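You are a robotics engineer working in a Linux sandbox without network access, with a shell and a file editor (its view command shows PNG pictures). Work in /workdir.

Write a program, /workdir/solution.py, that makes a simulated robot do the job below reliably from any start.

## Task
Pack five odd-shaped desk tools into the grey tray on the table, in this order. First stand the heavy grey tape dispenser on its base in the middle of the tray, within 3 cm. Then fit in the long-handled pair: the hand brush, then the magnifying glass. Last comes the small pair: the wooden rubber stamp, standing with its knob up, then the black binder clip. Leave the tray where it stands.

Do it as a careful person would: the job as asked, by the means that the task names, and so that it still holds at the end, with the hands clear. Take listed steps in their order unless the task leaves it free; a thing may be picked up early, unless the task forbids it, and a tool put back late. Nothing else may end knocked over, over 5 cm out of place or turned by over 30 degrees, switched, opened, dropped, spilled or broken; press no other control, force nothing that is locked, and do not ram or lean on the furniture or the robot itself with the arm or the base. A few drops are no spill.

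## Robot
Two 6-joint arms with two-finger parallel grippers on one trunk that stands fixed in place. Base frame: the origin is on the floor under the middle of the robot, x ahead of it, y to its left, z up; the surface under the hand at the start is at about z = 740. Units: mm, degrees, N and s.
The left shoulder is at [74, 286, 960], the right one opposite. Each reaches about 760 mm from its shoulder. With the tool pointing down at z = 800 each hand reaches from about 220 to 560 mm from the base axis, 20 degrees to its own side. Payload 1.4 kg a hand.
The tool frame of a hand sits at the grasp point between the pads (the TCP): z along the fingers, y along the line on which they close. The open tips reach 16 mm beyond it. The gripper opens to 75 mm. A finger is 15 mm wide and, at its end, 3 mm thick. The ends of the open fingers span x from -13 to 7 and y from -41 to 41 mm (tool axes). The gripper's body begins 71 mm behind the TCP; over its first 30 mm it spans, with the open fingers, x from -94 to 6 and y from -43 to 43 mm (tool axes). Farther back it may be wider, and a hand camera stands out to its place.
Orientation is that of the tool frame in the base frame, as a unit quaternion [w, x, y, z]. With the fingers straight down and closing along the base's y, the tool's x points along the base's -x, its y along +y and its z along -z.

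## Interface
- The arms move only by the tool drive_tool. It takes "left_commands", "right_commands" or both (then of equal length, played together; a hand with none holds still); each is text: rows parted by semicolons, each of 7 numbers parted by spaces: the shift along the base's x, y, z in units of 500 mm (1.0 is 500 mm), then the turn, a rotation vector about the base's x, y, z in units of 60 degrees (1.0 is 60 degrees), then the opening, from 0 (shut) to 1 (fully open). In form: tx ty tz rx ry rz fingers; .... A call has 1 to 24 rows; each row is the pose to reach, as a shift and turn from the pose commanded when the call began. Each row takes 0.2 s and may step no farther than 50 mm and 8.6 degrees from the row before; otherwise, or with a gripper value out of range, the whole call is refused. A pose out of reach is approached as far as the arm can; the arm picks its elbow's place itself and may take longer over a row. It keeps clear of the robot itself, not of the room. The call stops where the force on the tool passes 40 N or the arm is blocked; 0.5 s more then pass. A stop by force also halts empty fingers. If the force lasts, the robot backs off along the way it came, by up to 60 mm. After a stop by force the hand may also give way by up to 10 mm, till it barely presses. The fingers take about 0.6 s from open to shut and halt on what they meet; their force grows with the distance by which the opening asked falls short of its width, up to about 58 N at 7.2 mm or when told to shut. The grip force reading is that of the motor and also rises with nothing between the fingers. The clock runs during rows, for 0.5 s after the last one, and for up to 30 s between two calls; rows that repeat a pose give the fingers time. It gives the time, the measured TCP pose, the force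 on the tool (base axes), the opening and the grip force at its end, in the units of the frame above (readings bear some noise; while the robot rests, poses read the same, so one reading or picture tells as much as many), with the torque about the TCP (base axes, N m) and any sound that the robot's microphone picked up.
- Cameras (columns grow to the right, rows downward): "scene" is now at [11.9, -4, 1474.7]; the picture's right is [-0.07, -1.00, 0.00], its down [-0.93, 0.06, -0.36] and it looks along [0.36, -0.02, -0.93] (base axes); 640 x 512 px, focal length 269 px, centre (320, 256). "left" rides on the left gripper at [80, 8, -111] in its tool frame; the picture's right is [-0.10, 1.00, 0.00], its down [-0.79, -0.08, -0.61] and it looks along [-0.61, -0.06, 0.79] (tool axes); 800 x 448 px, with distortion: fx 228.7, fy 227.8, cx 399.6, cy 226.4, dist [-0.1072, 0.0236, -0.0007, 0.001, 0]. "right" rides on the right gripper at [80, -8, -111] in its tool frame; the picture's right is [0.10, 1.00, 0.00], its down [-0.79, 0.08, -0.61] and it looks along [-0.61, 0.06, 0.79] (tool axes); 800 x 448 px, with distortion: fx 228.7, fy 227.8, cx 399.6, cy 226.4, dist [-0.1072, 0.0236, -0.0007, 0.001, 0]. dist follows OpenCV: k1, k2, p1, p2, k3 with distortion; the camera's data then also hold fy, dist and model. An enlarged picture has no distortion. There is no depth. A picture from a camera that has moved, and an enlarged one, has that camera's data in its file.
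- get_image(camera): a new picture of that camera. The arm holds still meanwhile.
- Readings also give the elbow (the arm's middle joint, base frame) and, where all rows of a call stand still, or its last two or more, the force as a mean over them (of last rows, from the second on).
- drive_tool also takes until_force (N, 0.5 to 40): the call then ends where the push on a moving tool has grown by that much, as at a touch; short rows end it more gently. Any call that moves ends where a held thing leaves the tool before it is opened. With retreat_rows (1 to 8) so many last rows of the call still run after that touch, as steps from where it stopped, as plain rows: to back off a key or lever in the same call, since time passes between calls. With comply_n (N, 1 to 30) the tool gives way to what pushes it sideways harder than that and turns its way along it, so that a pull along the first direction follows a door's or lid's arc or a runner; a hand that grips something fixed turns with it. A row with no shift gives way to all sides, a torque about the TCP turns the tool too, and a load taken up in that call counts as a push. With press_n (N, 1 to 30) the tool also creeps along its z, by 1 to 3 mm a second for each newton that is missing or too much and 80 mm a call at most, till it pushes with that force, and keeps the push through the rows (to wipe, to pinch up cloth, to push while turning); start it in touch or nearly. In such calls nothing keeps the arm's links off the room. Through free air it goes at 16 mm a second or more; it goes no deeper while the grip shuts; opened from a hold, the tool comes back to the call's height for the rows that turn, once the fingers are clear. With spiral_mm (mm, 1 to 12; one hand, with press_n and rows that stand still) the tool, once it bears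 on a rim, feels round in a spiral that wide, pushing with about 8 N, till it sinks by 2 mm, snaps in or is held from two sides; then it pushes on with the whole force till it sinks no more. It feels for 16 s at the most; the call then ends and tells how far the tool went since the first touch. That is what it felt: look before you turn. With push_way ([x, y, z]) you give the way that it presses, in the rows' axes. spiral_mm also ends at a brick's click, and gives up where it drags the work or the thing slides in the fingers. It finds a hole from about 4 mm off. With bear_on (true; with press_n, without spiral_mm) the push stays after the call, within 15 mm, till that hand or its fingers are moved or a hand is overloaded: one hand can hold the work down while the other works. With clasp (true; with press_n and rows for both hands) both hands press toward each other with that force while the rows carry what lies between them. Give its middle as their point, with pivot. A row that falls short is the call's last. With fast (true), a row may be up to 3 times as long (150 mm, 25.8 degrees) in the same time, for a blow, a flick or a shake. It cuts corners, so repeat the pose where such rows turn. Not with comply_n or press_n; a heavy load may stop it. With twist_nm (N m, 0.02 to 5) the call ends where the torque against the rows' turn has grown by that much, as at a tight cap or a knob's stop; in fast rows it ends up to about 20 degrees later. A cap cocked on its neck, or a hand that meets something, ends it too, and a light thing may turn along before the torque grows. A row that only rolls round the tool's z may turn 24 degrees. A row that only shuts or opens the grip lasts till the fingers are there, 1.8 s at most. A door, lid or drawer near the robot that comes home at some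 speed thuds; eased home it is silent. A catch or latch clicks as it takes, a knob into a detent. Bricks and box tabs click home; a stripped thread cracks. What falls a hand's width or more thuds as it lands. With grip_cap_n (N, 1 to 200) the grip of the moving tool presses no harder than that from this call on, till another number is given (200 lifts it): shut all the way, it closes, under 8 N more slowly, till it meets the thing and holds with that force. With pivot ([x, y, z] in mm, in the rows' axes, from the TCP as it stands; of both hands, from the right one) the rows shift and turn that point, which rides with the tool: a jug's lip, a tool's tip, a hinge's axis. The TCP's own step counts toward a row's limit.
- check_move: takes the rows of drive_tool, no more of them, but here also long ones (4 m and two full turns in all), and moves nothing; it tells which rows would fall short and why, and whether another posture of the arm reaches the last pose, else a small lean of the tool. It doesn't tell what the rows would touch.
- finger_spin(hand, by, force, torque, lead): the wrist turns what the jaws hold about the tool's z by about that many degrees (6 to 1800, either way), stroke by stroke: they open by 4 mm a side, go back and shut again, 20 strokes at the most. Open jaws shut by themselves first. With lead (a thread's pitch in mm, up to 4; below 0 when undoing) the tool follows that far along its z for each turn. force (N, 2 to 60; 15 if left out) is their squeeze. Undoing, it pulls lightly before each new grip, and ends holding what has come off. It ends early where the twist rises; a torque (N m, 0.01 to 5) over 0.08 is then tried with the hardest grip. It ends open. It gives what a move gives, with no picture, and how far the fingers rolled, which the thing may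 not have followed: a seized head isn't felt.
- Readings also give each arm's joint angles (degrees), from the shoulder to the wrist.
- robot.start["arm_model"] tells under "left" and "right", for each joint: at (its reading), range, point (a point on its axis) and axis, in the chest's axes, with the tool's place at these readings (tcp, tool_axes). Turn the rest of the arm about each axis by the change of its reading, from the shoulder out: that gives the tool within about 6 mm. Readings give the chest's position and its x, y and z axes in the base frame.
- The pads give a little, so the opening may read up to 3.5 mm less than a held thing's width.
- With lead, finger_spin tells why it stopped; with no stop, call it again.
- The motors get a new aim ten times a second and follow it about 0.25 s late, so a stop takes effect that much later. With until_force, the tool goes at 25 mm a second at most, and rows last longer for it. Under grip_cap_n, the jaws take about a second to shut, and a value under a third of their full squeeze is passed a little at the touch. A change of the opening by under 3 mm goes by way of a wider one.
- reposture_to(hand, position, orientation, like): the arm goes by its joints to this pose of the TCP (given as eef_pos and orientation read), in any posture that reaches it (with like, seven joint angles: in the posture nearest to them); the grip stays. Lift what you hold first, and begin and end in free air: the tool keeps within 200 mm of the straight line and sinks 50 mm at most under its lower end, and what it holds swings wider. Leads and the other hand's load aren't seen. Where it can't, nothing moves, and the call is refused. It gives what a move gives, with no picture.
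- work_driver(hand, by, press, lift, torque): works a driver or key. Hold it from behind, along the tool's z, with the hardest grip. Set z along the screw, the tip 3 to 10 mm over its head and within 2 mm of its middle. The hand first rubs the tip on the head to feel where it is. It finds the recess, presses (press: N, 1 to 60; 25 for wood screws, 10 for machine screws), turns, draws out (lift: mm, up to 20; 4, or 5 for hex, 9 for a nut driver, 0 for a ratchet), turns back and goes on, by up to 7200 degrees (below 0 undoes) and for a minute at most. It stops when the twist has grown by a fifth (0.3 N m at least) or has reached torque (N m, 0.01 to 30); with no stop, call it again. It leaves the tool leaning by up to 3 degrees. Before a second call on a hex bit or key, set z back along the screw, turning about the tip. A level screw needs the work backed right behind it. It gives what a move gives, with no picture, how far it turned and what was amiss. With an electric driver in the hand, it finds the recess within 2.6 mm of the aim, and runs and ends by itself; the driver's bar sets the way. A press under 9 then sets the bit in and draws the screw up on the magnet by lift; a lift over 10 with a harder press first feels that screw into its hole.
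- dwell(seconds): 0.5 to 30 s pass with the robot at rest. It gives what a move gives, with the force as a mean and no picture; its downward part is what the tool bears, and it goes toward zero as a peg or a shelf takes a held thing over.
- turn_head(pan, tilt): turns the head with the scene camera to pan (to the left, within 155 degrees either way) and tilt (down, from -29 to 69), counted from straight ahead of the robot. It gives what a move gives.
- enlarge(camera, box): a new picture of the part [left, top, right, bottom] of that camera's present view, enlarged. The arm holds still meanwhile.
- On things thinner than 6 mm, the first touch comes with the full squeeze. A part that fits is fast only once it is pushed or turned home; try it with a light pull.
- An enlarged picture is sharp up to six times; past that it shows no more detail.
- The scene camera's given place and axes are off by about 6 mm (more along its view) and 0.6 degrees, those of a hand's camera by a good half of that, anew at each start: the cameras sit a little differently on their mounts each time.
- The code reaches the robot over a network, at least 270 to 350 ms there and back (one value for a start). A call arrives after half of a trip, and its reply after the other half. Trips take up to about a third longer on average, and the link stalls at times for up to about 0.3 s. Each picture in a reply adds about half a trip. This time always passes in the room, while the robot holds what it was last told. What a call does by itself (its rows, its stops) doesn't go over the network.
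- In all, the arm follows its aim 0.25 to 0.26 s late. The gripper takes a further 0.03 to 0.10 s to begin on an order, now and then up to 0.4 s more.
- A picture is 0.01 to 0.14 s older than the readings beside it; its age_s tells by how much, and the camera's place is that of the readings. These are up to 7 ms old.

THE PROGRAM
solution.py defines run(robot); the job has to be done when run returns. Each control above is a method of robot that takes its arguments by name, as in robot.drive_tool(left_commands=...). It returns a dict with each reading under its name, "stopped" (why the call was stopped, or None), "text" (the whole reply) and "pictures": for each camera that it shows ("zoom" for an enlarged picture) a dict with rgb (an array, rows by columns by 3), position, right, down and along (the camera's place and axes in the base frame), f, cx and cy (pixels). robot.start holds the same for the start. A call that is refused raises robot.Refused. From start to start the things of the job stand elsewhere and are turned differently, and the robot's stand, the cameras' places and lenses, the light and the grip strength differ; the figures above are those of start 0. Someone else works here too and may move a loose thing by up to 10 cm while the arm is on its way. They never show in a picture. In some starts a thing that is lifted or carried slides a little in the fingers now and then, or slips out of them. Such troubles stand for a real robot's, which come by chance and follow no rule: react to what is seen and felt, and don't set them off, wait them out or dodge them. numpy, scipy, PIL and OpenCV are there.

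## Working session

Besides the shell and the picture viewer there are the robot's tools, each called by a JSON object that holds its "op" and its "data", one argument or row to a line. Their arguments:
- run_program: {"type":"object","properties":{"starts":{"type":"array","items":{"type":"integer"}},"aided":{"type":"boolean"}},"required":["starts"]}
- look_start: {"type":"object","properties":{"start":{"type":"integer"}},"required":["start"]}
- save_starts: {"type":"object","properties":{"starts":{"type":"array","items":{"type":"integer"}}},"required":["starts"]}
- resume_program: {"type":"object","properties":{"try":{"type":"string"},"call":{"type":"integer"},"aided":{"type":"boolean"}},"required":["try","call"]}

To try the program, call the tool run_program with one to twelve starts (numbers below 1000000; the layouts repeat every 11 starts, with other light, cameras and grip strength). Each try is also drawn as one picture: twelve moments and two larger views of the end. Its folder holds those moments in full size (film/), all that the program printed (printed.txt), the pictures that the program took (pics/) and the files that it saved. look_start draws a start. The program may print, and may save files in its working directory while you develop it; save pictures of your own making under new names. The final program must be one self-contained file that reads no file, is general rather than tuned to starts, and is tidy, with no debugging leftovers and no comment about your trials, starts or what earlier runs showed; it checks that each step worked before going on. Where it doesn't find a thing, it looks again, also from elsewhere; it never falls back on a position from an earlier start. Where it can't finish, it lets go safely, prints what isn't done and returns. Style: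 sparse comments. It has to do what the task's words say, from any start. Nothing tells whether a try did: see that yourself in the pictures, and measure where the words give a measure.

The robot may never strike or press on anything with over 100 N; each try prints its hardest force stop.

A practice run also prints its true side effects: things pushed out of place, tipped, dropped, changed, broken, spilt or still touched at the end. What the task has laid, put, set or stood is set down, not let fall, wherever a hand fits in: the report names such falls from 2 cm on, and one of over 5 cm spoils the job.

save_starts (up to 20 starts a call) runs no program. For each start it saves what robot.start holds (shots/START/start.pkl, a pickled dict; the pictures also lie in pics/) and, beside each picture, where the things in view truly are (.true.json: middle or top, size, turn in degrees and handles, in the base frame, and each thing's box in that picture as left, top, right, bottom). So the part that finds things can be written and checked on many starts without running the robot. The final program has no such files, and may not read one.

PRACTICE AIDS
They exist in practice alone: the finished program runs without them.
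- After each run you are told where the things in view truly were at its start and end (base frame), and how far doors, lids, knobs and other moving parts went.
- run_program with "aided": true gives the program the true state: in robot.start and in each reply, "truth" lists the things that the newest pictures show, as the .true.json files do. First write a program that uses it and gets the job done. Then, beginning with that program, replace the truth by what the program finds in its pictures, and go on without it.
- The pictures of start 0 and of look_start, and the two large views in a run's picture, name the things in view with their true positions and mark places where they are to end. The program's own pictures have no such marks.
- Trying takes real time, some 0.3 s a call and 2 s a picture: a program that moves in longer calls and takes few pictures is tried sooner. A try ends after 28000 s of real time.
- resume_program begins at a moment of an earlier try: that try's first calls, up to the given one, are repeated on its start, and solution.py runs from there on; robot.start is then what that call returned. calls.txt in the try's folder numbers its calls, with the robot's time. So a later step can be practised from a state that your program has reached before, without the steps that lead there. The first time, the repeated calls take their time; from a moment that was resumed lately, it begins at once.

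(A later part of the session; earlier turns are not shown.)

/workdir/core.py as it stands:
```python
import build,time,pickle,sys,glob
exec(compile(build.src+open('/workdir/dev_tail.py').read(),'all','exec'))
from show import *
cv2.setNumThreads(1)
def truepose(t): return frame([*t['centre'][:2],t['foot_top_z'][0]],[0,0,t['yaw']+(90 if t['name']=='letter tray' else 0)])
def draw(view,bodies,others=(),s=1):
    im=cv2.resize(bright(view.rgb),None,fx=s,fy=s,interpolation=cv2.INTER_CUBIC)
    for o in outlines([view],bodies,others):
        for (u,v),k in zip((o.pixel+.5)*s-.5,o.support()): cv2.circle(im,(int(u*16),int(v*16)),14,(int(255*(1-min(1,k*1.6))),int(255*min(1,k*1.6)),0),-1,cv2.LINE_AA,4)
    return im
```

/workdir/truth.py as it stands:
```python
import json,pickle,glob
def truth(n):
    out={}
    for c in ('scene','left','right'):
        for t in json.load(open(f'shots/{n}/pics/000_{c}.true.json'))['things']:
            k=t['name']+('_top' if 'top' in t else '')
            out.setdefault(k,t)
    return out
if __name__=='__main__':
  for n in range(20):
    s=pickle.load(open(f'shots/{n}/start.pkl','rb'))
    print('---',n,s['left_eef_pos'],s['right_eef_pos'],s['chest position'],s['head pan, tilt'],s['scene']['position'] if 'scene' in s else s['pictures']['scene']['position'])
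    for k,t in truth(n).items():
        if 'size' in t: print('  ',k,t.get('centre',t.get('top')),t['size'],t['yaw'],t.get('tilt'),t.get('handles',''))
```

```bash
cd /workdir; cat src/70_plan.py src/80_job.py
```

```text
# ---------------------------------------------------------------- planning

HOVER = 100.0
HEIGHTS = np.array([0, 14, 32, 54, 77, HOVER])
JAW_POINTS = np.vstack([sieved(FINGER.cloud, 8), FINGER.edge[FINGER.edge[:, 2] > -20][::2]])
PALM_POINTS = sieved(np.vstack([PALM.cloud, HAND_CAMERA.cloud]), 15)
PALM_POINTS = PALM_POINTS[PALM_POINTS[:, 2] > -170]
WRIST_POINTS = sieved(WRIST.cloud[WRIST.cloud[:, 2] > -5], 12)
Plan = namedtuple("Plan", "cost pose opening tilt")


class Room:
    """Distance from the things on the table, on a grid."""

    ORIGIN, CELL, SIZE, FAR = np.array([100.0, -700.0, TABLE]), np.array([2.0, 2.0, 4.0]), (380, 700, 50), 28

    def __init__(self, world, without=None):
        self.world = world
        solid = np.zeros(self.SIZE, bool)
        for body in world.bodies(without):
            points = apply(body.pose, body.shape.cloud)
            solid[self.cells(points[points[:, 2] > TABLE + 5])] = True
        solid = np.logical_or.accumulate(solid[..., ::-1], 2)[..., ::-1].copy()
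        if world.crate:
            middles = self.ORIGIN + self.CELL * (np.moveaxis(np.indices((*self.SIZE[:2], 1)), 0, -1) + 0.5)
            x, y, _ = np.moveaxis(np.abs(apply(inv(world.crate.pose), middles)), -1, 0)
            levels, (z, length, width) = np.arange(self.SIZE[2]) * self.CELL[2], np.transpose(CRATE_BULK)
            solid |= (x < np.interp(levels, z, length, right=0)) & (y < np.interp(levels, z, width))
        flat = np.array([np.uint16((2 * np.minimum(cv2.distanceTransform(np.uint8(~layer), cv2.DIST_L2, 5), self.FAR / 2)) ** 2)
                         for layer in np.moveaxis(solid, 2, 0)])
        near = flat.copy()
        for k in range(1, self.FAR // 4):
            np.minimum(near[k:], flat[:-k] + (4 * k) ** 2, out=near[k:])
            np.minimum(near[:-k], flat[k:] + (4 * k) ** 2, out=near[:-k])
        self.squares = np.moveaxis(near, 0, 2)

    def cells(self, points):
        index = np.clip((points - self.ORIGIN) / self.CELL, 0, np.subtract(self.SIZE, 1)).astype(int)
        return index[..., 0], index[..., 1], index[..., 2]

    def gap(self, poses, points):
        stack = poses.reshape(-1, 4, 4)
        least = [self.squares[self.cells(apply(stack[i:i + 200], points))].min(1) for i in range(0, len(stack) + 1, 200)]
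        return np.sqrt(np.concatenate(least).astype(float)).reshape(poses.shape[:-2])

    def hand_gap(self, arm, poses, openings):
        jaw = frame(np.multiply.outer(openings, (0, 0.5, 0)))
        return np.minimum.reduce([self.gap(poses @ jaw, JAW_POINTS), self.gap(poses @ MIRROR @ jaw, JAW_POINTS),
                                  self.gap(poses, PALM_POINTS), self.gap(arm.chain.wrist(poses), WRIST_POINTS)])

    def height(self, arm, poses, openings):
        """Of the hand's lowest corner over the table or the tray's floor."""
        jaw = frame(np.multiply.outer(openings, (0, 0.5, 0)))
        corners = [apply(poses @ jaw, FINGER.corners), apply(poses @ MIRROR @ jaw, FINGER.corners),
                   apply(poses, HAND_CAMERA.corners) - 8 * UP, apply(arm.chain.wrist(poses), WRIST.corners) - 15 * UP]
        return np.concatenate(corners, -2)[..., 2].min(-1) - self.world.ground(poses[..., :3, 3])


def raised(poses, height, tilt=0.0):
    """The poses on the way in from above; with tilt, the way slopes sideways to pass under something."""
    axis = unit(np.cross(poses[..., :3, 1], UP)) * tilt
    return about(poses[..., :3, 3], height * frame(turn=axis)[..., :3, 2], axis * min(height / 30, 1)) @ poses


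def rate(arm, room, poses, widths, costs, tilts=(0,), leeway=0.0, most_lift=6.0, batch=150):
    """For tool poses at which to take or leave something: plans for those in reach that have room.
    The cheapest are tried first, till the rest can't come within leeway of the best."""
    lean = slant(-poses[:, :3, 2])
    wrist = np.abs(wrap(heading(poses[:, :3, 1]) - 90 - arm.chain.bearing(poses)))
    costs = costs + (lean / 22) ** 2
    index = np.flatnonzero((lean < 56) & (np.abs(poses[:, 2, 1]) < 0.42) & (wrist < 130) & (widths < OPEN - 8))
    index = index[np.argsort(costs[index])]
    plans, best, checked = {}, np.inf, 0
    for first in range(0, len(index), batch):
        part = index[first:first + batch]
        if costs[part[0]] > best + leeway or checked > (900 if plans else 3000):
            break
        slack = arm.slack(poses[part])
        part, slack = part[slack > 3], slack[slack > 3]
        checked += len(part)
        for tilt in tilts if len(part) else ():
            least = np.minimum(slack, arm.slack(raised(poses[part], HOVER, tilt)) + 1)
            price = costs[part] + abs(tilt) / 12 + np.where(least > 3, 6 * np.exp(-np.abs(least) / 6), np.inf)
            for spare, risk in ((13, 0), (9, 0.3), (6, 1), (4, 2.5)):
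                keep = price + risk < np.minimum([plans[k].cost if k in plans else np.inf for k in part], best + leeway)
                if not keep.any():
                    break
                chosen = part[keep]
                openings = np.minimum(widths[chosen] + 2 * spare, OPEN)
                lift = np.maximum(1 - room.height(arm, poses[chosen], openings), 0)
                ends = frame(lift[:, None] * UP) @ poses[chosen]
                gap = room.hand_gap(arm, np.array([raised(ends, h, tilt) for h in HEIGHTS]), openings).min(0)
                total = price[keep] + risk + (lift / 2.5) ** 2 + 12 * np.exp(-gap / 4.5)
                for k in np.flatnonzero((gap > 0) & (lift < most_lift)):
                    if chosen[k] not in plans or total[k] < plans[chosen[k]].cost:
                        plans[chosen[k]] = Plan(total[k], ends[k], openings[k], tilt)
                        best = min(best, total[k])
    return dict(sorted(plans.items(), key=lambda item: item[1].cost))


def slots(world, room, tool, rest):
    """Poses in the tray for a tool that lies as rest, and their costs."""
    if tool is world.tools[0]:
        # Lengthwise and a little off the middle, to leave the brush a lane on its own side.
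        brush = world.tools[1].body
        side = np.sign(apply(inv(world.tray.pose), brush.middle)[1]) if brush else 1
        poses = world.tray.pose @ np.array([frame((x, -side * y, FLOOR), (0, 0, flip - side * yaw))
                                            for x, y, yaw in ((11, 12, 12), (11, 12, 40), (3, 16, 90)) for flip in (0, 180)])
        return poses, np.repeat([0, 3, 4], 2) + 12 * np.exp(-room.gap(poses, tool.points) / 4)
    outline = sieved(apply(rest, tool.shape.cloud) * (1, 1, 0), 6) + 2 * UP
    grid = np.stack(np.meshgrid(np.arange(-150, 151, 3), np.arange(-108, 109, 3), [FLOOR]), -1).reshape(-1, 3)
    patch = np.floor(grid[:, :2] / 45 + 0.5) @ (1, 100)
    hull = outline[ConvexHull(outline[:, :2]).vertices]
    poses, costs = [], []
    for yaw in range(0, 360, 5 if tool.shape.radius > 90 else 15):
        flat = apply(frame(turn=yaw * UP), hull)[:, :2]
        gap = np.minimum(INSIDE - (grid[:, :2] + flat.max(0)), INSIDE - (4, 0) + (grid[:, :2] + flat.min(0))).min(1)
        keep = np.flatnonzero(gap > 1)
        if len(keep):
            tried = world.tray.pose @ frame(grid[keep], yaw * UP)
            gap = np.minimum(gap[keep], room.gap(tried, outline))
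            for label in np.unique(patch[keep]):
                best = np.argmax(np.where(patch[keep] == label, gap, -1))
                if gap[best] > 1:
                    poses.append(tried[best] @ rest)
                    costs.append(12 * np.exp(-gap[best] / 6))
    poses, costs = np.array(poses).reshape(-1, 4, 4), np.array(costs)
    if len(poses):
        middles = apply(poses, tool.shape.middle[None])[:, 0]
        costs += 1.5 * np.any([body.hides(world.head.eye, middles - 4 * UP) for body in world.bodies(tool)], 0)
    order = np.argsort(costs)[:200]
    return poses[order], costs[order]


def spots(world, room, tool, rest):
    """Poses on the table where a tool may wait, and their costs: the places where tools were found."""
    homes = [other.home for other in world.tools if other.home is not None] + [tool.body.middle]
    poses = np.array([frame((*home[:2], TABLE), yaw * UP) @ rest for home in homes for yaw in range(0, 360, 15)])
    gap = room.gap(poses, tool.points)
    ends = apply(inv(world.tray.pose) @ poses, tool.points)[..., 0]
    keep = (gap > 4) & (ends.min(1) > -95 - tool.shape.radius / 2) & (ends.max(1) < 190) & (world.margin(poses[:, :3, 3]) < 0)
    return poses[keep], 12 * np.exp(-gap[keep] / 10)


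def twist(arm, poses, others):
    """The cost of turning the wrist between two stacks of poses."""
    turns = [wrap(heading(p[..., :3, 1]) - 90 - arm.chain.bearing(p)) for p in (poses, others)]
    return np.abs(turns[0] - turns[1]) / 150


def plan_transfer(arms, room, tool, places, place_costs):
    """The arm, the grasp, its width and the index of the place that cost least together."""
    options = []
    for arm in arms if len(places) else ():
        grasps = rate(arm, room, tool.body.pose @ tool.grips, tool.widths, tool.costs, (0, -8, 8, -15, 15), 6)
        grips = list(grasps)[:50]
        if grips:
            starts = np.array([grasps[g].pose for g in grips])
            poses = places[:, None] @ inv(tool.body.pose) @ starts
            costs = np.add.outer(place_costs, [grasps[g].cost for g in grips]) + twist(arm, poses, starts)
            ends = rate(arm, room, poses.reshape(-1, 4, 4), np.tile(tool.widths[grips], len(places)), costs.ravel())
            for k in list(ends)[:1]:
                place, grip = divmod(k, len(grips))
                options.append((ends[k].cost, arm, grasps[grips[grip]], tool.widths[grips[grip]], place))
                log("option", arm.side, describe(grasps[grips[grip]]), describe(ends[k]))  # DEV
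    return min(options, key=lambda option: option[0])[1:] if options else None


def crowding(arms, room, later, places):
    """The cost of each place for coming near the one that suits a later tool best."""
    if not later.body or later.set_down:
        return 0.0
    wanted, costs = slots(room.world, room, later, later.rest_like(later.body.pose))
    plan = plan_transfer(arms, Room(room.world, later), later, wanted, costs)
    return 6 * np.exp(-np.square((places - wanted[plan[-1]])[:, :2, 3] / 75).sum(1)) if plan else 0.0


def route(arm, room, goal):
    """Poses to pass on the way to goal: straight if there is room, else higher up or nearer the robot."""
    start, options = arm.pose, []
    for back, up in ((0, 0), (0, 30), (40, 30), (0, 70), (60, 70), (110, 70)):
        stops = [frame((-back, 0, up)) @ pose for pose in (start, goal)] * bool(up) + [goal]
        path = np.concatenate([arm.way(a, b, 15) for a, b in zip([start] + stops, stops)])
        gap = room.hand_gap(arm, path, np.full(len(path), arm.width if arm.held else max(arm.opening, arm.width)))
        if arm.held:
            gap = np.minimum(gap, room.gap(path @ arm.held.pose, sieved(arm.held.shape.cloud, 8)))
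        overreach = min(max(-arm.slack(path).min(), 0), 30)
        options.append((min(gap.min() - min(gap[0], gap[-1], 16), 0) - overreach / 2 - (up + back) / 60, stops))
        if options[-1][0] > -1.5:
            break
    log("route", [round(o[0], 1) for o in options])  # DEV
    return max(options, key=lambda option: option[0])[1]


# ---------------------------------------------------------------- the job

class Job:
    def __init__(self, robot):
        self.world = World(robot)
        self.arms = [Arm(robot, side) for side in ("left", "right")]

    def prepare(self):
        world = self.world
        self.clear_away()
        for pan, tilt in ((0, 60), (8, 52), (-8, 66)):
            world.turn_head(pan, tilt)
            views = world.find_tray()
            if views:
                break
        else:
            return False
        world.survey(views)
        for arm in self.arms:
            arm.calibrate()
            with suppress(Trouble):
                world.observe(arm, 1.6)
        return True

    def look_around(self, tool):
        """Look for a tool with the hands' cameras, from beside the tray and from over it."""
        for out, arm in itertools.product((340, 60), self.arms):
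            goal = frame((330, np.sign(arm.park[1, 3]) * out, TABLE + 190)) @ DOWN
            before = tool.body
            with suppress(Trouble):
                arm.move(*route(arm, Room(self.world), goal))
                view, parts = self.world.observe(arm, 1.3)
                if self.world.find(tool, [view], parts):
                    break
            tool.body = before or tool.body
            self.clear_away()
        self.clear_away()

    def in_place(self, tool):
        """Whether it lies in the tray as the job asks."""
        if not (tool.body and self.world.contains(tool.body)):
            return False
        pose = inv(self.world.tray.pose) @ tool.body.pose
        if tool is self.world.tools[0] and np.linalg.norm(pose[:2, 3]) > 26:
            return False
        return slant(pose[:3, 2]) < 10 or not tool.upright

    def packed(self, tool):
        return bool(tool.set_down) and self.in_place(tool)

    def pick(self, arm, tool, grasp, width):
        hold = inv(tool.body.pose) @ grasp.pose
        arm.opening, arm.way_out = grasp.opening, grasp.tilt

        def above(height):
            return raised(tool.body.pose @ hold, height, grasp.tilt)

        arm.move(*route(arm, Room(self.world), above(HOVER)))
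        self.world.observe(arm, 1.0, tool)
        clear = max(apply(tool.body.pose, tool.points)[:, 2].max() - grasp.pose[2, 3] + 28, 34)
        arm.reach(above(clear), 5, pace=25)
        arm.own_sag = arm.sag
        self.world.observe(arm, 0.4, tool)
        tool.distrust(hold)
        tool.mirages = []
        if tool.home is None and self.world.margin(tool.body.middle) < 0:
            tool.home = tool.body.middle
        for height, within in [(clear, 4)] + [(30, 4)] * bool(clear > 42) + [(12, 3.5), (0, 2.5)]:
            if arm.reach(above(height), within, 3 if height else 2, pace=10) > 8:
                raise Trouble(f"the fingers don't get down round the {tool.name}")
        log("at grasp", (inv(above(0)) @ arm.pose)[:3, 3], turn_of(inv(above(0)) @ arm.pose))  # DEV
        held, lift = tool.body.moved(inv(arm.pose)), [above(30), above(HOVER)]
        arm.relax()
        arm.jaws(0)
        log("grip", arm.width, width)  # DEV
        if not width - 8 < arm.width < width + 8:
            arm.jaws(grasp.opening)
            raise Trouble(f"the fingers didn't close on the {tool.name} as they should")
        arm.held, arm.source = held.moved(frame((0, -apply(held.pose, hold[:3, 3])[1], 0))), arm.pose
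        view = arm.picture()
        arm.imprint = Imprint(view, arm.held, arm.parts(np.eye(4)))
        sketch(view, [Body(arm.imprint, arm.held.pose)], "i")  # DEV
        tool.body = tool.set_down = None
        with suppress(Trouble):
            arm.move(*lift, pace=15)
            arm.reach(lift[-1], 8)
        arm.way_out = 0

    def touch_down(self, arm, goal, start, step):
        """Come down toward goal and past it till something bears the hand."""
        short = 0
        for height in np.arange(start - step, -18, -step):
            aim = frame(height * UP) @ goal
            arm.move(aim, pace=10)
            before, short = short, arm.pose[2, 3] - aim[2, 3]
            if before > 1 and short > 3 + step / 2:
                break

    def place(self, arm, tool, slot, opening, fall):
        """Set the held tool down at slot; it is let go no higher than fall over it."""
        def above(height):
            return frame(height * UP) @ slot @ inv(arm.held.pose)

        for height, within in ((84, 4), (56, 4), (32, 4), (fall + 5, 3.5)):
            if arm.reach(above(height), within) > 10:
                raise Trouble(f"something is in the way of the {tool.name}")
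            if height == 32:
                self.world.observe(arm, 0.4)
        self.touch_down(arm, above(0), fall + 5, 4)
        height = arm.pose[2, 3] - above(0)[2, 3]
        log("down", height, (inv(above(0)) @ arm.pose)[:3, 3])  # DEV
        if height > fall:
            raise Trouble(f"the {tool.name} doesn't get all the way down")
        arm.relax()
        shift = arm.pose[:2, 3] - above(0)[:2, 3]
        arm.held = None
        tool.body = Body(tool.shape, frame((*shift, 0)) @ slot)
        tool.set_down = tool.body if self.world.contains(tool.body) else None
        before = arm.pose  # DEV
        arm.jaws(max(opening, arm.width + 8))
        log("sprang", arm.pose[:3, 3] - before[:3, 3], check(self.world, tool))  # DEV
        top = raised(arm.pose, HOVER)
        arm.move(raised(arm.pose, 25), pace=10)
        arm.move(top)
        self.world.observe(arm, 0.7)
        log("left", check(self.world, tool))  # DEV

    def deliver(self, arm, room, tool, places, costs, chosen):
        """Carry the held tool to the chosen place, or to another if that turns out not to do."""
        failures = 0
        for _ in range(8):
            try:
                arm.jaws(0)
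                self.rise(arm)
                hover = raised(places[chosen] @ inv(arm.held.pose), HOVER)
                arm.move(*route(arm, room, hover), pace=25)
                arm.reach(hover, 8, 2)
                self.world.observe(arm, 1.0)
                favour = 2.0 * (np.arange(len(costs)) == chosen)
                ends = rate(arm, room, places @ inv(arm.held.pose), np.full(len(costs), arm.width), costs - favour, most_lift=12)
                if not ends:
                    break
                moved = Body(tool.shape, places[chosen])
                chosen = next(iter(ends))
                log("end", chosen, describe(ends[chosen]), (inv(self.world.tray.pose) @ places[chosen])[:3, 3], heading(places[chosen][:3, 0]))  # DEV
                if moved.distance(Body(tool.shape, places[chosen])) < 25:
                    lift = (ends[chosen].pose @ arm.held.pose - places[chosen])[2, 3]
                    return self.place(arm, tool, places[chosen], ends[chosen].opening, min(9 + lift + 4 * failures, 19))
            except Trouble as trouble:
                if not arm.held:
                    raise
                print(trouble)
                log("trouble", trouble)  # DEV
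                failures += 1
                if failures == 4:
                    break
                costs = costs + 2 * failures * (np.linalg.norm(places[:, :2, 3] - places[chosen][:2, 3], axis=1) < 30)
        raise Trouble(f"no place was found for the {tool.name} as it is held")

    def transfer(self, tool):
        world, room = self.world, Room(self.world, tool)
        rest = tool.rests[0] if tool.upright else tool.rest_like(tool.body.pose)
        (inside, costs), (outside, outside_costs) = slots(world, room, tool, rest), spots(world, room, tool, rest)
        if tool is world.tools[-2]:
            costs = costs + crowding(self.arms, room, world.tools[-1], inside)
        plan, first = plan_transfer(self.arms, room, tool, inside, costs), 0
        if not plan and self.in_place(tool):
            tool.set_down = tool.body
            return
        if not plan:
            plan, first = plan_transfer(self.arms, room, tool, outside, outside_costs), len(inside)
        if not plan:
            raise Trouble(f"there is no way to take the {tool.name} and fit it in")
        arm, grasp, width, chosen = plan
        log("plan", tool.name, arm.side, describe(grasp), "table" * bool(first))  # DEV
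        self.pick(arm, tool, grasp, width)
        if not arm.held:
            raise Trouble(f"the {tool.name} has slipped out")
        self.deliver(arm, room, tool, np.concatenate([inside, outside]), np.r_[costs, outside_costs + 25], first + chosen)

    def rise(self, arm):
        """Take the hand, and what it holds, up over the things on the table."""
        points = [apply(arm.pose, [(0, 0, 16)])] + ([apply(arm.pose @ arm.held.pose, arm.held.shape.corners)] if arm.held else [])
        height = TABLE + HOVER - np.vstack(points)[:, 2].min()
        if height > 12:
            path = [raised(arm.pose, h, arm.way_out) for h in (min(30, height), height)]
            arm.move(*path, pace=15)
            arm.reach(path[-1], 10, 2)
        arm.way_out = 0

    def put_back(self, arm):
        """Set what the hand holds down where it came from or, failing that, where it is."""
        with suppress(Trouble):
            self.rise(arm)
            arm.move(*route(arm, Room(self.world), raised(arm.source, HOVER)), pace=25)
        if arm.held:
            height = apply(arm.pose @ arm.held.pose, arm.held.shape.corners)[:, 2].min() - TABLE
            with suppress(Trouble):
                self.touch_down(arm, raised(arm.pose, -height), height, 8)
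        arm.held = None

    def clear_away(self):
        """Take both hands out of the way, empty."""
        for arm, _ in itertools.product(self.arms, range(4)):
            with suppress(Trouble):
                if arm.held:
                    self.put_back(arm)
                if arm.miss(arm.park) > 30:
                    if self.world.tray:
                        arm.relax()
                        if arm.opening == 0:
                            arm.jaws(arm.width + 16)
                        self.rise(arm)
                    arm.move(*(route(arm, Room(self.world), arm.park) if self.world.tray else [arm.park]))

    def run(self):
        if not self.prepare():
            print("Not done: the tray wasn't found, so nothing is packed.")
            return
        tools, tries, doubtful = self.world.tools, Counter(), []
        while tool := next((tool for tool in tools if not self.packed(tool) and tries[tool] < 8), None):
            tries[tool] += 1
            before = tool.body
            try:
                if not tool.body or tool in doubtful and tries[tool] > 1:
                    tries[tool] += 1
                    self.look_around(tool)
                if not tool.body:
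                    raise Trouble(f"the {tool.name} wasn't found")
                self.transfer(tool)
            except Trouble as trouble:
                print(trouble)
                log("trouble", trouble)  # DEV
            self.clear_away()
            tool.body = tool.body or before
            doubtful = self.world.survey()
            for tool in doubtful:
                if tool.set_down and tool.upright:
                    self.look_around(tool)
        left = [tool.name for tool in tools if not self.packed(tool)]
        print("Not done: " + ", ".join(left) if left else "All five tools are packed.")


def run(robot):
    robot = Spy(robot)  # DEV
    Job(robot).run()
    robot.finish()  # DEV
```

```bash
cd /workdir; cat dev_tail.py build.py; cat mock.py; cat t10.py
```

```text
import pickle, time
np.set_printoptions(precision=1, suppress=True, linewidth=200)
SPY = None
NAMES = ('letter tray', 'tape dispenser', 'hand brush', 'magnifying glass', 'rubber stamp', 'binder clip')

class Spy:
    def __init__(s, robot):
        global SPY
        SPY = s; s.r = robot; s.start = robot.start; s.Refused = robot.Refused; s.truth = {}; s.n = 0; s.t = 0; s.k = 0; s.t0 = time.time(); s.lines = []
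        s.see(robot.start)
        pickle.dump((0, 'start', {}, {k: v for k, v in robot.start.items() if k not in ('pictures', 'text', 'truth')}), open('calls.pkl', 'ab'))
    def see(s, r):
        s.t = r.get('t', s.t)
        for t in r.get('truth', []):
            if 'centre' in t and t['name'] in NAMES: s.truth[t['name']] = t
    def __getattr__(s, name):
        def call(**kw):
            r = getattr(s.r, name)(**kw); s.n += 1; s.see(r)
            pickle.dump((s.n, name, kw, {k: v for k, v in r.items() if k not in ('pictures', 'text', 'truth')}), open('calls.pkl', 'ab'))
            if r.get('stopped'): log('STOPPED', r['stopped'])
            for line in r['text'].splitlines():
                if 'sound' in line or 'heard' in line: log('SOUND', line)
            return r
        return call
    def finish(s):
        log('end; real', time.time() - s.t0, 'cpu', time.process_time())

def log(*a):
    line = f'[{SPY.n if SPY else 0} {SPY.t if SPY else 0:.0f}s] ' + ' '.join(f'{x:.2f}' if isinstance(x, (float, np.floating)) else str(x).replace('np.float64', '') for x in a)
    if SPY: open('log.txt', 'a').write(line + '\n')
    else: print(line)

def describe(p):
    return f'(c{p.cost:.1f} p{p.pose[:3, 3]} yaw{wrap(heading(p.pose[:3, 1]) - 90):.0f} lean{slant(-p.pose[:3, 2]):.0f} roll{90 - slant(p.pose[:3, 1]):.0f} open{p.opening:.0f} tilt{p.tilt})'

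def check(world, tool):
    if not tool.body: return 'NONE'
    p = inv(world.tray.pose) @ tool.body.pose
    out = f'{p[:3, 3]} yaw {heading(p[:3, 0]):.0f} tilt {slant(p[:3, 2]):.0f}'
    if SPY and tool.name in SPY.truth and 'letter tray' in SPY.truth:
        t, y = SPY.truth[tool.name], SPY.truth['letter tray']
        q = apply(inv(frame((*y['centre'][:2], TABLE), (0, 0, y['yaw'] + 90))), t['centre'])
        out += f" | true {q} yaw {t['yaw'] - y['yaw'] - 90:.0f} tilt {t.get('tilt')}"
    return out

def sketch(view, bodies, tag='o'):
    if not SPY: return
    im = (np.clip(view.rgb / np.percentile(view.rgb, 99), 0, 1) ** .7 * 255).astype(np.uint8)
    for o in outlines([view], bodies):
        for (u, v), k in zip(o.pixel, o.support()):
            cv2.circle(im, (int(u * 16), int(v * 16)), 10, (int(255 * (1 - min(1, k * 1.6))), int(255 * min(1, k * 1.6)), 0), -1, cv2.LINE_AA, 4)
    cv2.putText(im, str(SPY.n), (5, 25), 0, .9, (255, 0, 255), 2)
    cv2.imwrite(f'{tag}{SPY.n:03d}.jpg', im[..., ::-1], [cv2.IMWRITE_JPEG_QUALITY, 88])
    pickle.dump(dict(pose=view.pose, f=view.f, centre=view.centre, n=SPY.n, poses=[(len(b.shape.corners), b.pose) for b in bodies], truth=dict(SPY.truth)), open(f'{tag}{SPY.n:03d}.pkl', 'wb'))
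import glob,sys
src=''.join(open(f).read() for f in sorted(glob.glob('/workdir/src/*.py')))
if __name__=='__main__':
    if 'final' in sys.argv: src=''.join(l for l in src.splitlines(True) if '# DEV' not in l)
    else: src+=open('/workdir/dev_tail.py').read()
    open('/workdir/solution.py','w').write(src)
"""logic smoke test: ideal robot, vision replaced by truth, with injected troubles"""
from core import *
from truth import truth
G=log.__globals__
class Mock:
    class Refused(Exception): pass
    def __init__(s,n,slip,seed):
        s.start=pickle.load(open('shots/0/start.pkl','rb')); s.rng=np.random.default_rng(seed); s.slip=slip; s.n=0
        s.tr=truth(n); s.true={t:truepose(s.tr[t]) for t in NAMES}
        s.pose={}; s.width={}; s.held={}
        for side in ('left','right'):
            w,x,y,z=s.start[side+'_orientation']; s.pose[side]=frame(s.start[side+'_eef_pos'],Rotation.from_quat([x,y,z,w]).as_rotvec(degrees=True)); s.width[side]=75.; s.held[side]=None
        s.cmd=dict(s.pose)
    def reply(s):
        r=dict(stopped=None)
        for side,p in s.pose.items():
            x,y,z,w=Rotation.from_matrix(p[:3,:3]).as_quat(); r[side+'_orientation']=[w,x,y,z]; r[side+'_eef_pos']=p[:3,3]; r[side+'_gripper_width']=s.width[side]
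        return r
    def drop(s,side,fall):
        t,h=s.held[side]; p=s.pose[side]@h; rest=t.rest_like(p) if not fall else t.rests[s.rng.integers(len(t.rests))]
        q=p@inv(rest); g=s.job.world.ground(p[:3,3]); s.true[t.name]=frame((*q[:2,3],g),heading(q[:3,0])*UP)@rest; s.held[side]=None
        print('   mock:', 'SLIP' if fall else 'let go', t.name, 'from', round(apply(p,t.shape.corners)[:,2].min()-g,1))
    def drive_tool(s,**kw):
        s.n+=1
        for side in ('left','right'):
            if side+'_commands' not in kw: continue
            rows=np.array([r.split() for r in kw[side+'_commands'].split(';')],float); assert len(rows)<=24
            st=np.diff(np.vstack([np.zeros(6),rows[:,:6]]),axis=0); assert np.linalg.norm(st[:,:3],axis=1).max()*500<50
            r=rows[-1]; c=s.cmd[side]; s.cmd[side]=c=about(c[:3,3],r[:3]*500,r[3:6]*60)@c; p=c.copy(); o=r[6]*75
            if s.held[side]:
                t,h=s.held[side]; pts=apply(p@h,t.shape.corners); low=pts[:,2].min()-s.job.world.ground(pts.mean(0))
                if low<0: p[2,3]-=low
            s.pose[side]=p
            if s.held[side]:
                if o>s.width[side]: s.drop(side,False); s.width[side]=o
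                elif low>10 and s.rng.random()<s.slip: s.drop(side,True); s.width[side]=0
            else:
                if o<s.width[side]-3:
                    for t in s.job.world.tools:
                        h=inv(p)@s.true[t.name]; x,y,z=apply(h,t.points).T; b=(z<16)&(x<8)&(x>z-20)&(np.abs(y)<s.width[side]/2)&(z>-50)
                        if b.any() and np.ptp(y[b])>o: s.held[side]=(t,h); o=np.ptp(y[b])
                s.width[side]=o
        return s.reply()
def patch(m):
    def find_tray(w):
        w.tray=Body(TRAY,m.true['letter tray']); c=np.array(m.tr['letter tray']['centre']); w.crate=Body(CRATE,frame((c[0]+274,c[1]-315,740),(0,0,90))); return [1]
    def survey(w,views=None):
        for t in w.tools: t.body=Body(t.shape,m.true[t.name])
        return []
    def observe(w,arm,rough,target=None):
        if arm.held: arm.held=Body(arm.held.shape,m.held[arm.side][1])
        return None,[]
    World.find_tray=find_tray; World.survey=survey; World.observe=observe; World.find=lambda *a:True
    World.turn_head=lambda w,*a:setattr(w,'head',View.of(m.start['pictures']['scene'])); Arm.calibrate=lambda a:None
    Arm.picture=lambda a,*k:View.of(m.start['pictures'][a.side]).at(a.mount)
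    G['FRICTION']=np.zeros(6)
    G['log']=lambda *a: a[0] in ('plan',) and print('  ',*a)
if __name__=='__main__':
    slip=float(sys.argv[1])
    for n in map(int,sys.argv[2:]):
        m=Mock(n%11,slip,n); patch(m); t0=time.time(); m.job=Job(m); print('--',n); m.job.run(); print('calls',m.n,'cpu',round(time.time()-t0))
from core import *
from truth import truth
class R: start=pickle.load(open('shots/0/start.pkl','rb'))
arms=[Arm(R,s) for s in ('left','right')]
def world(n):
    tr=truth(n); w=World(R); w.tray=Body(TRAY,truepose(tr['letter tray'])); w.head=View.of(R.start['pictures']['scene'])
    c=np.array(tr['letter tray']['centre']); w.crate=Body(CRATE,frame((c[0]+274,c[1]-315,740),(0,0,90)))
    for t in w.tools: t.body=Body(t.shape,truepose(tr[t.name])); t.home=t.body.middle
    return w
if __name__=='__main__':
  for n in map(int,sys.argv[1:]):
    w=world(n); print('--',n); said=[]
    log.__globals__['log']=lambda *a: said.append(a)
    for t in w.tools:
        said.clear(); t0=time.time(); room=Room(w,t); S=slots(w,room,t,t.rests[0]); S=(S[0],S[1]+(crowding(arms,room,w.tools[-1],S[0]) if t is w.tools[-2] else 0)); said.clear(); t2=time.time(); plan=plan_transfer(arms,room,t,*S); t3=time.time()
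        if not plan: print(t.name,'NO PLAN',len(S[0])); continue
        arm,grasp,width,k=plan; slot=S[0][k]; o=[a for a in said if a[1]==arm.side][0]
        short=lambda d:d[:d.index(' p[')]+d[d.index(']')+1:].replace(' roll0','').replace(' roll-0','').replace(' tilt0','')
        print(f'{t.name[:2]} {arm.side[0]} {t2-t0:.0f}+{t3-t2:.0f}s w{width:.0f} z{grasp.pose[2,3]-740:.0f}',short(o[2]),short(o[3]),(inv(w.tray.pose)@slot)[:2,3],round(heading(slot[:3,0])),f'{S[1][k]:.1f}')
        t.body=Body(t.shape,slot)
```

```bash
cd /workdir; export OMP_NUM_THREADS=1 OPENBLAS_NUM_THREADS=1; python build.py; cp -r src src_v3; python -c "import ast;ast.parse(open('solution.py').read())"
```

```text
(no output)
```

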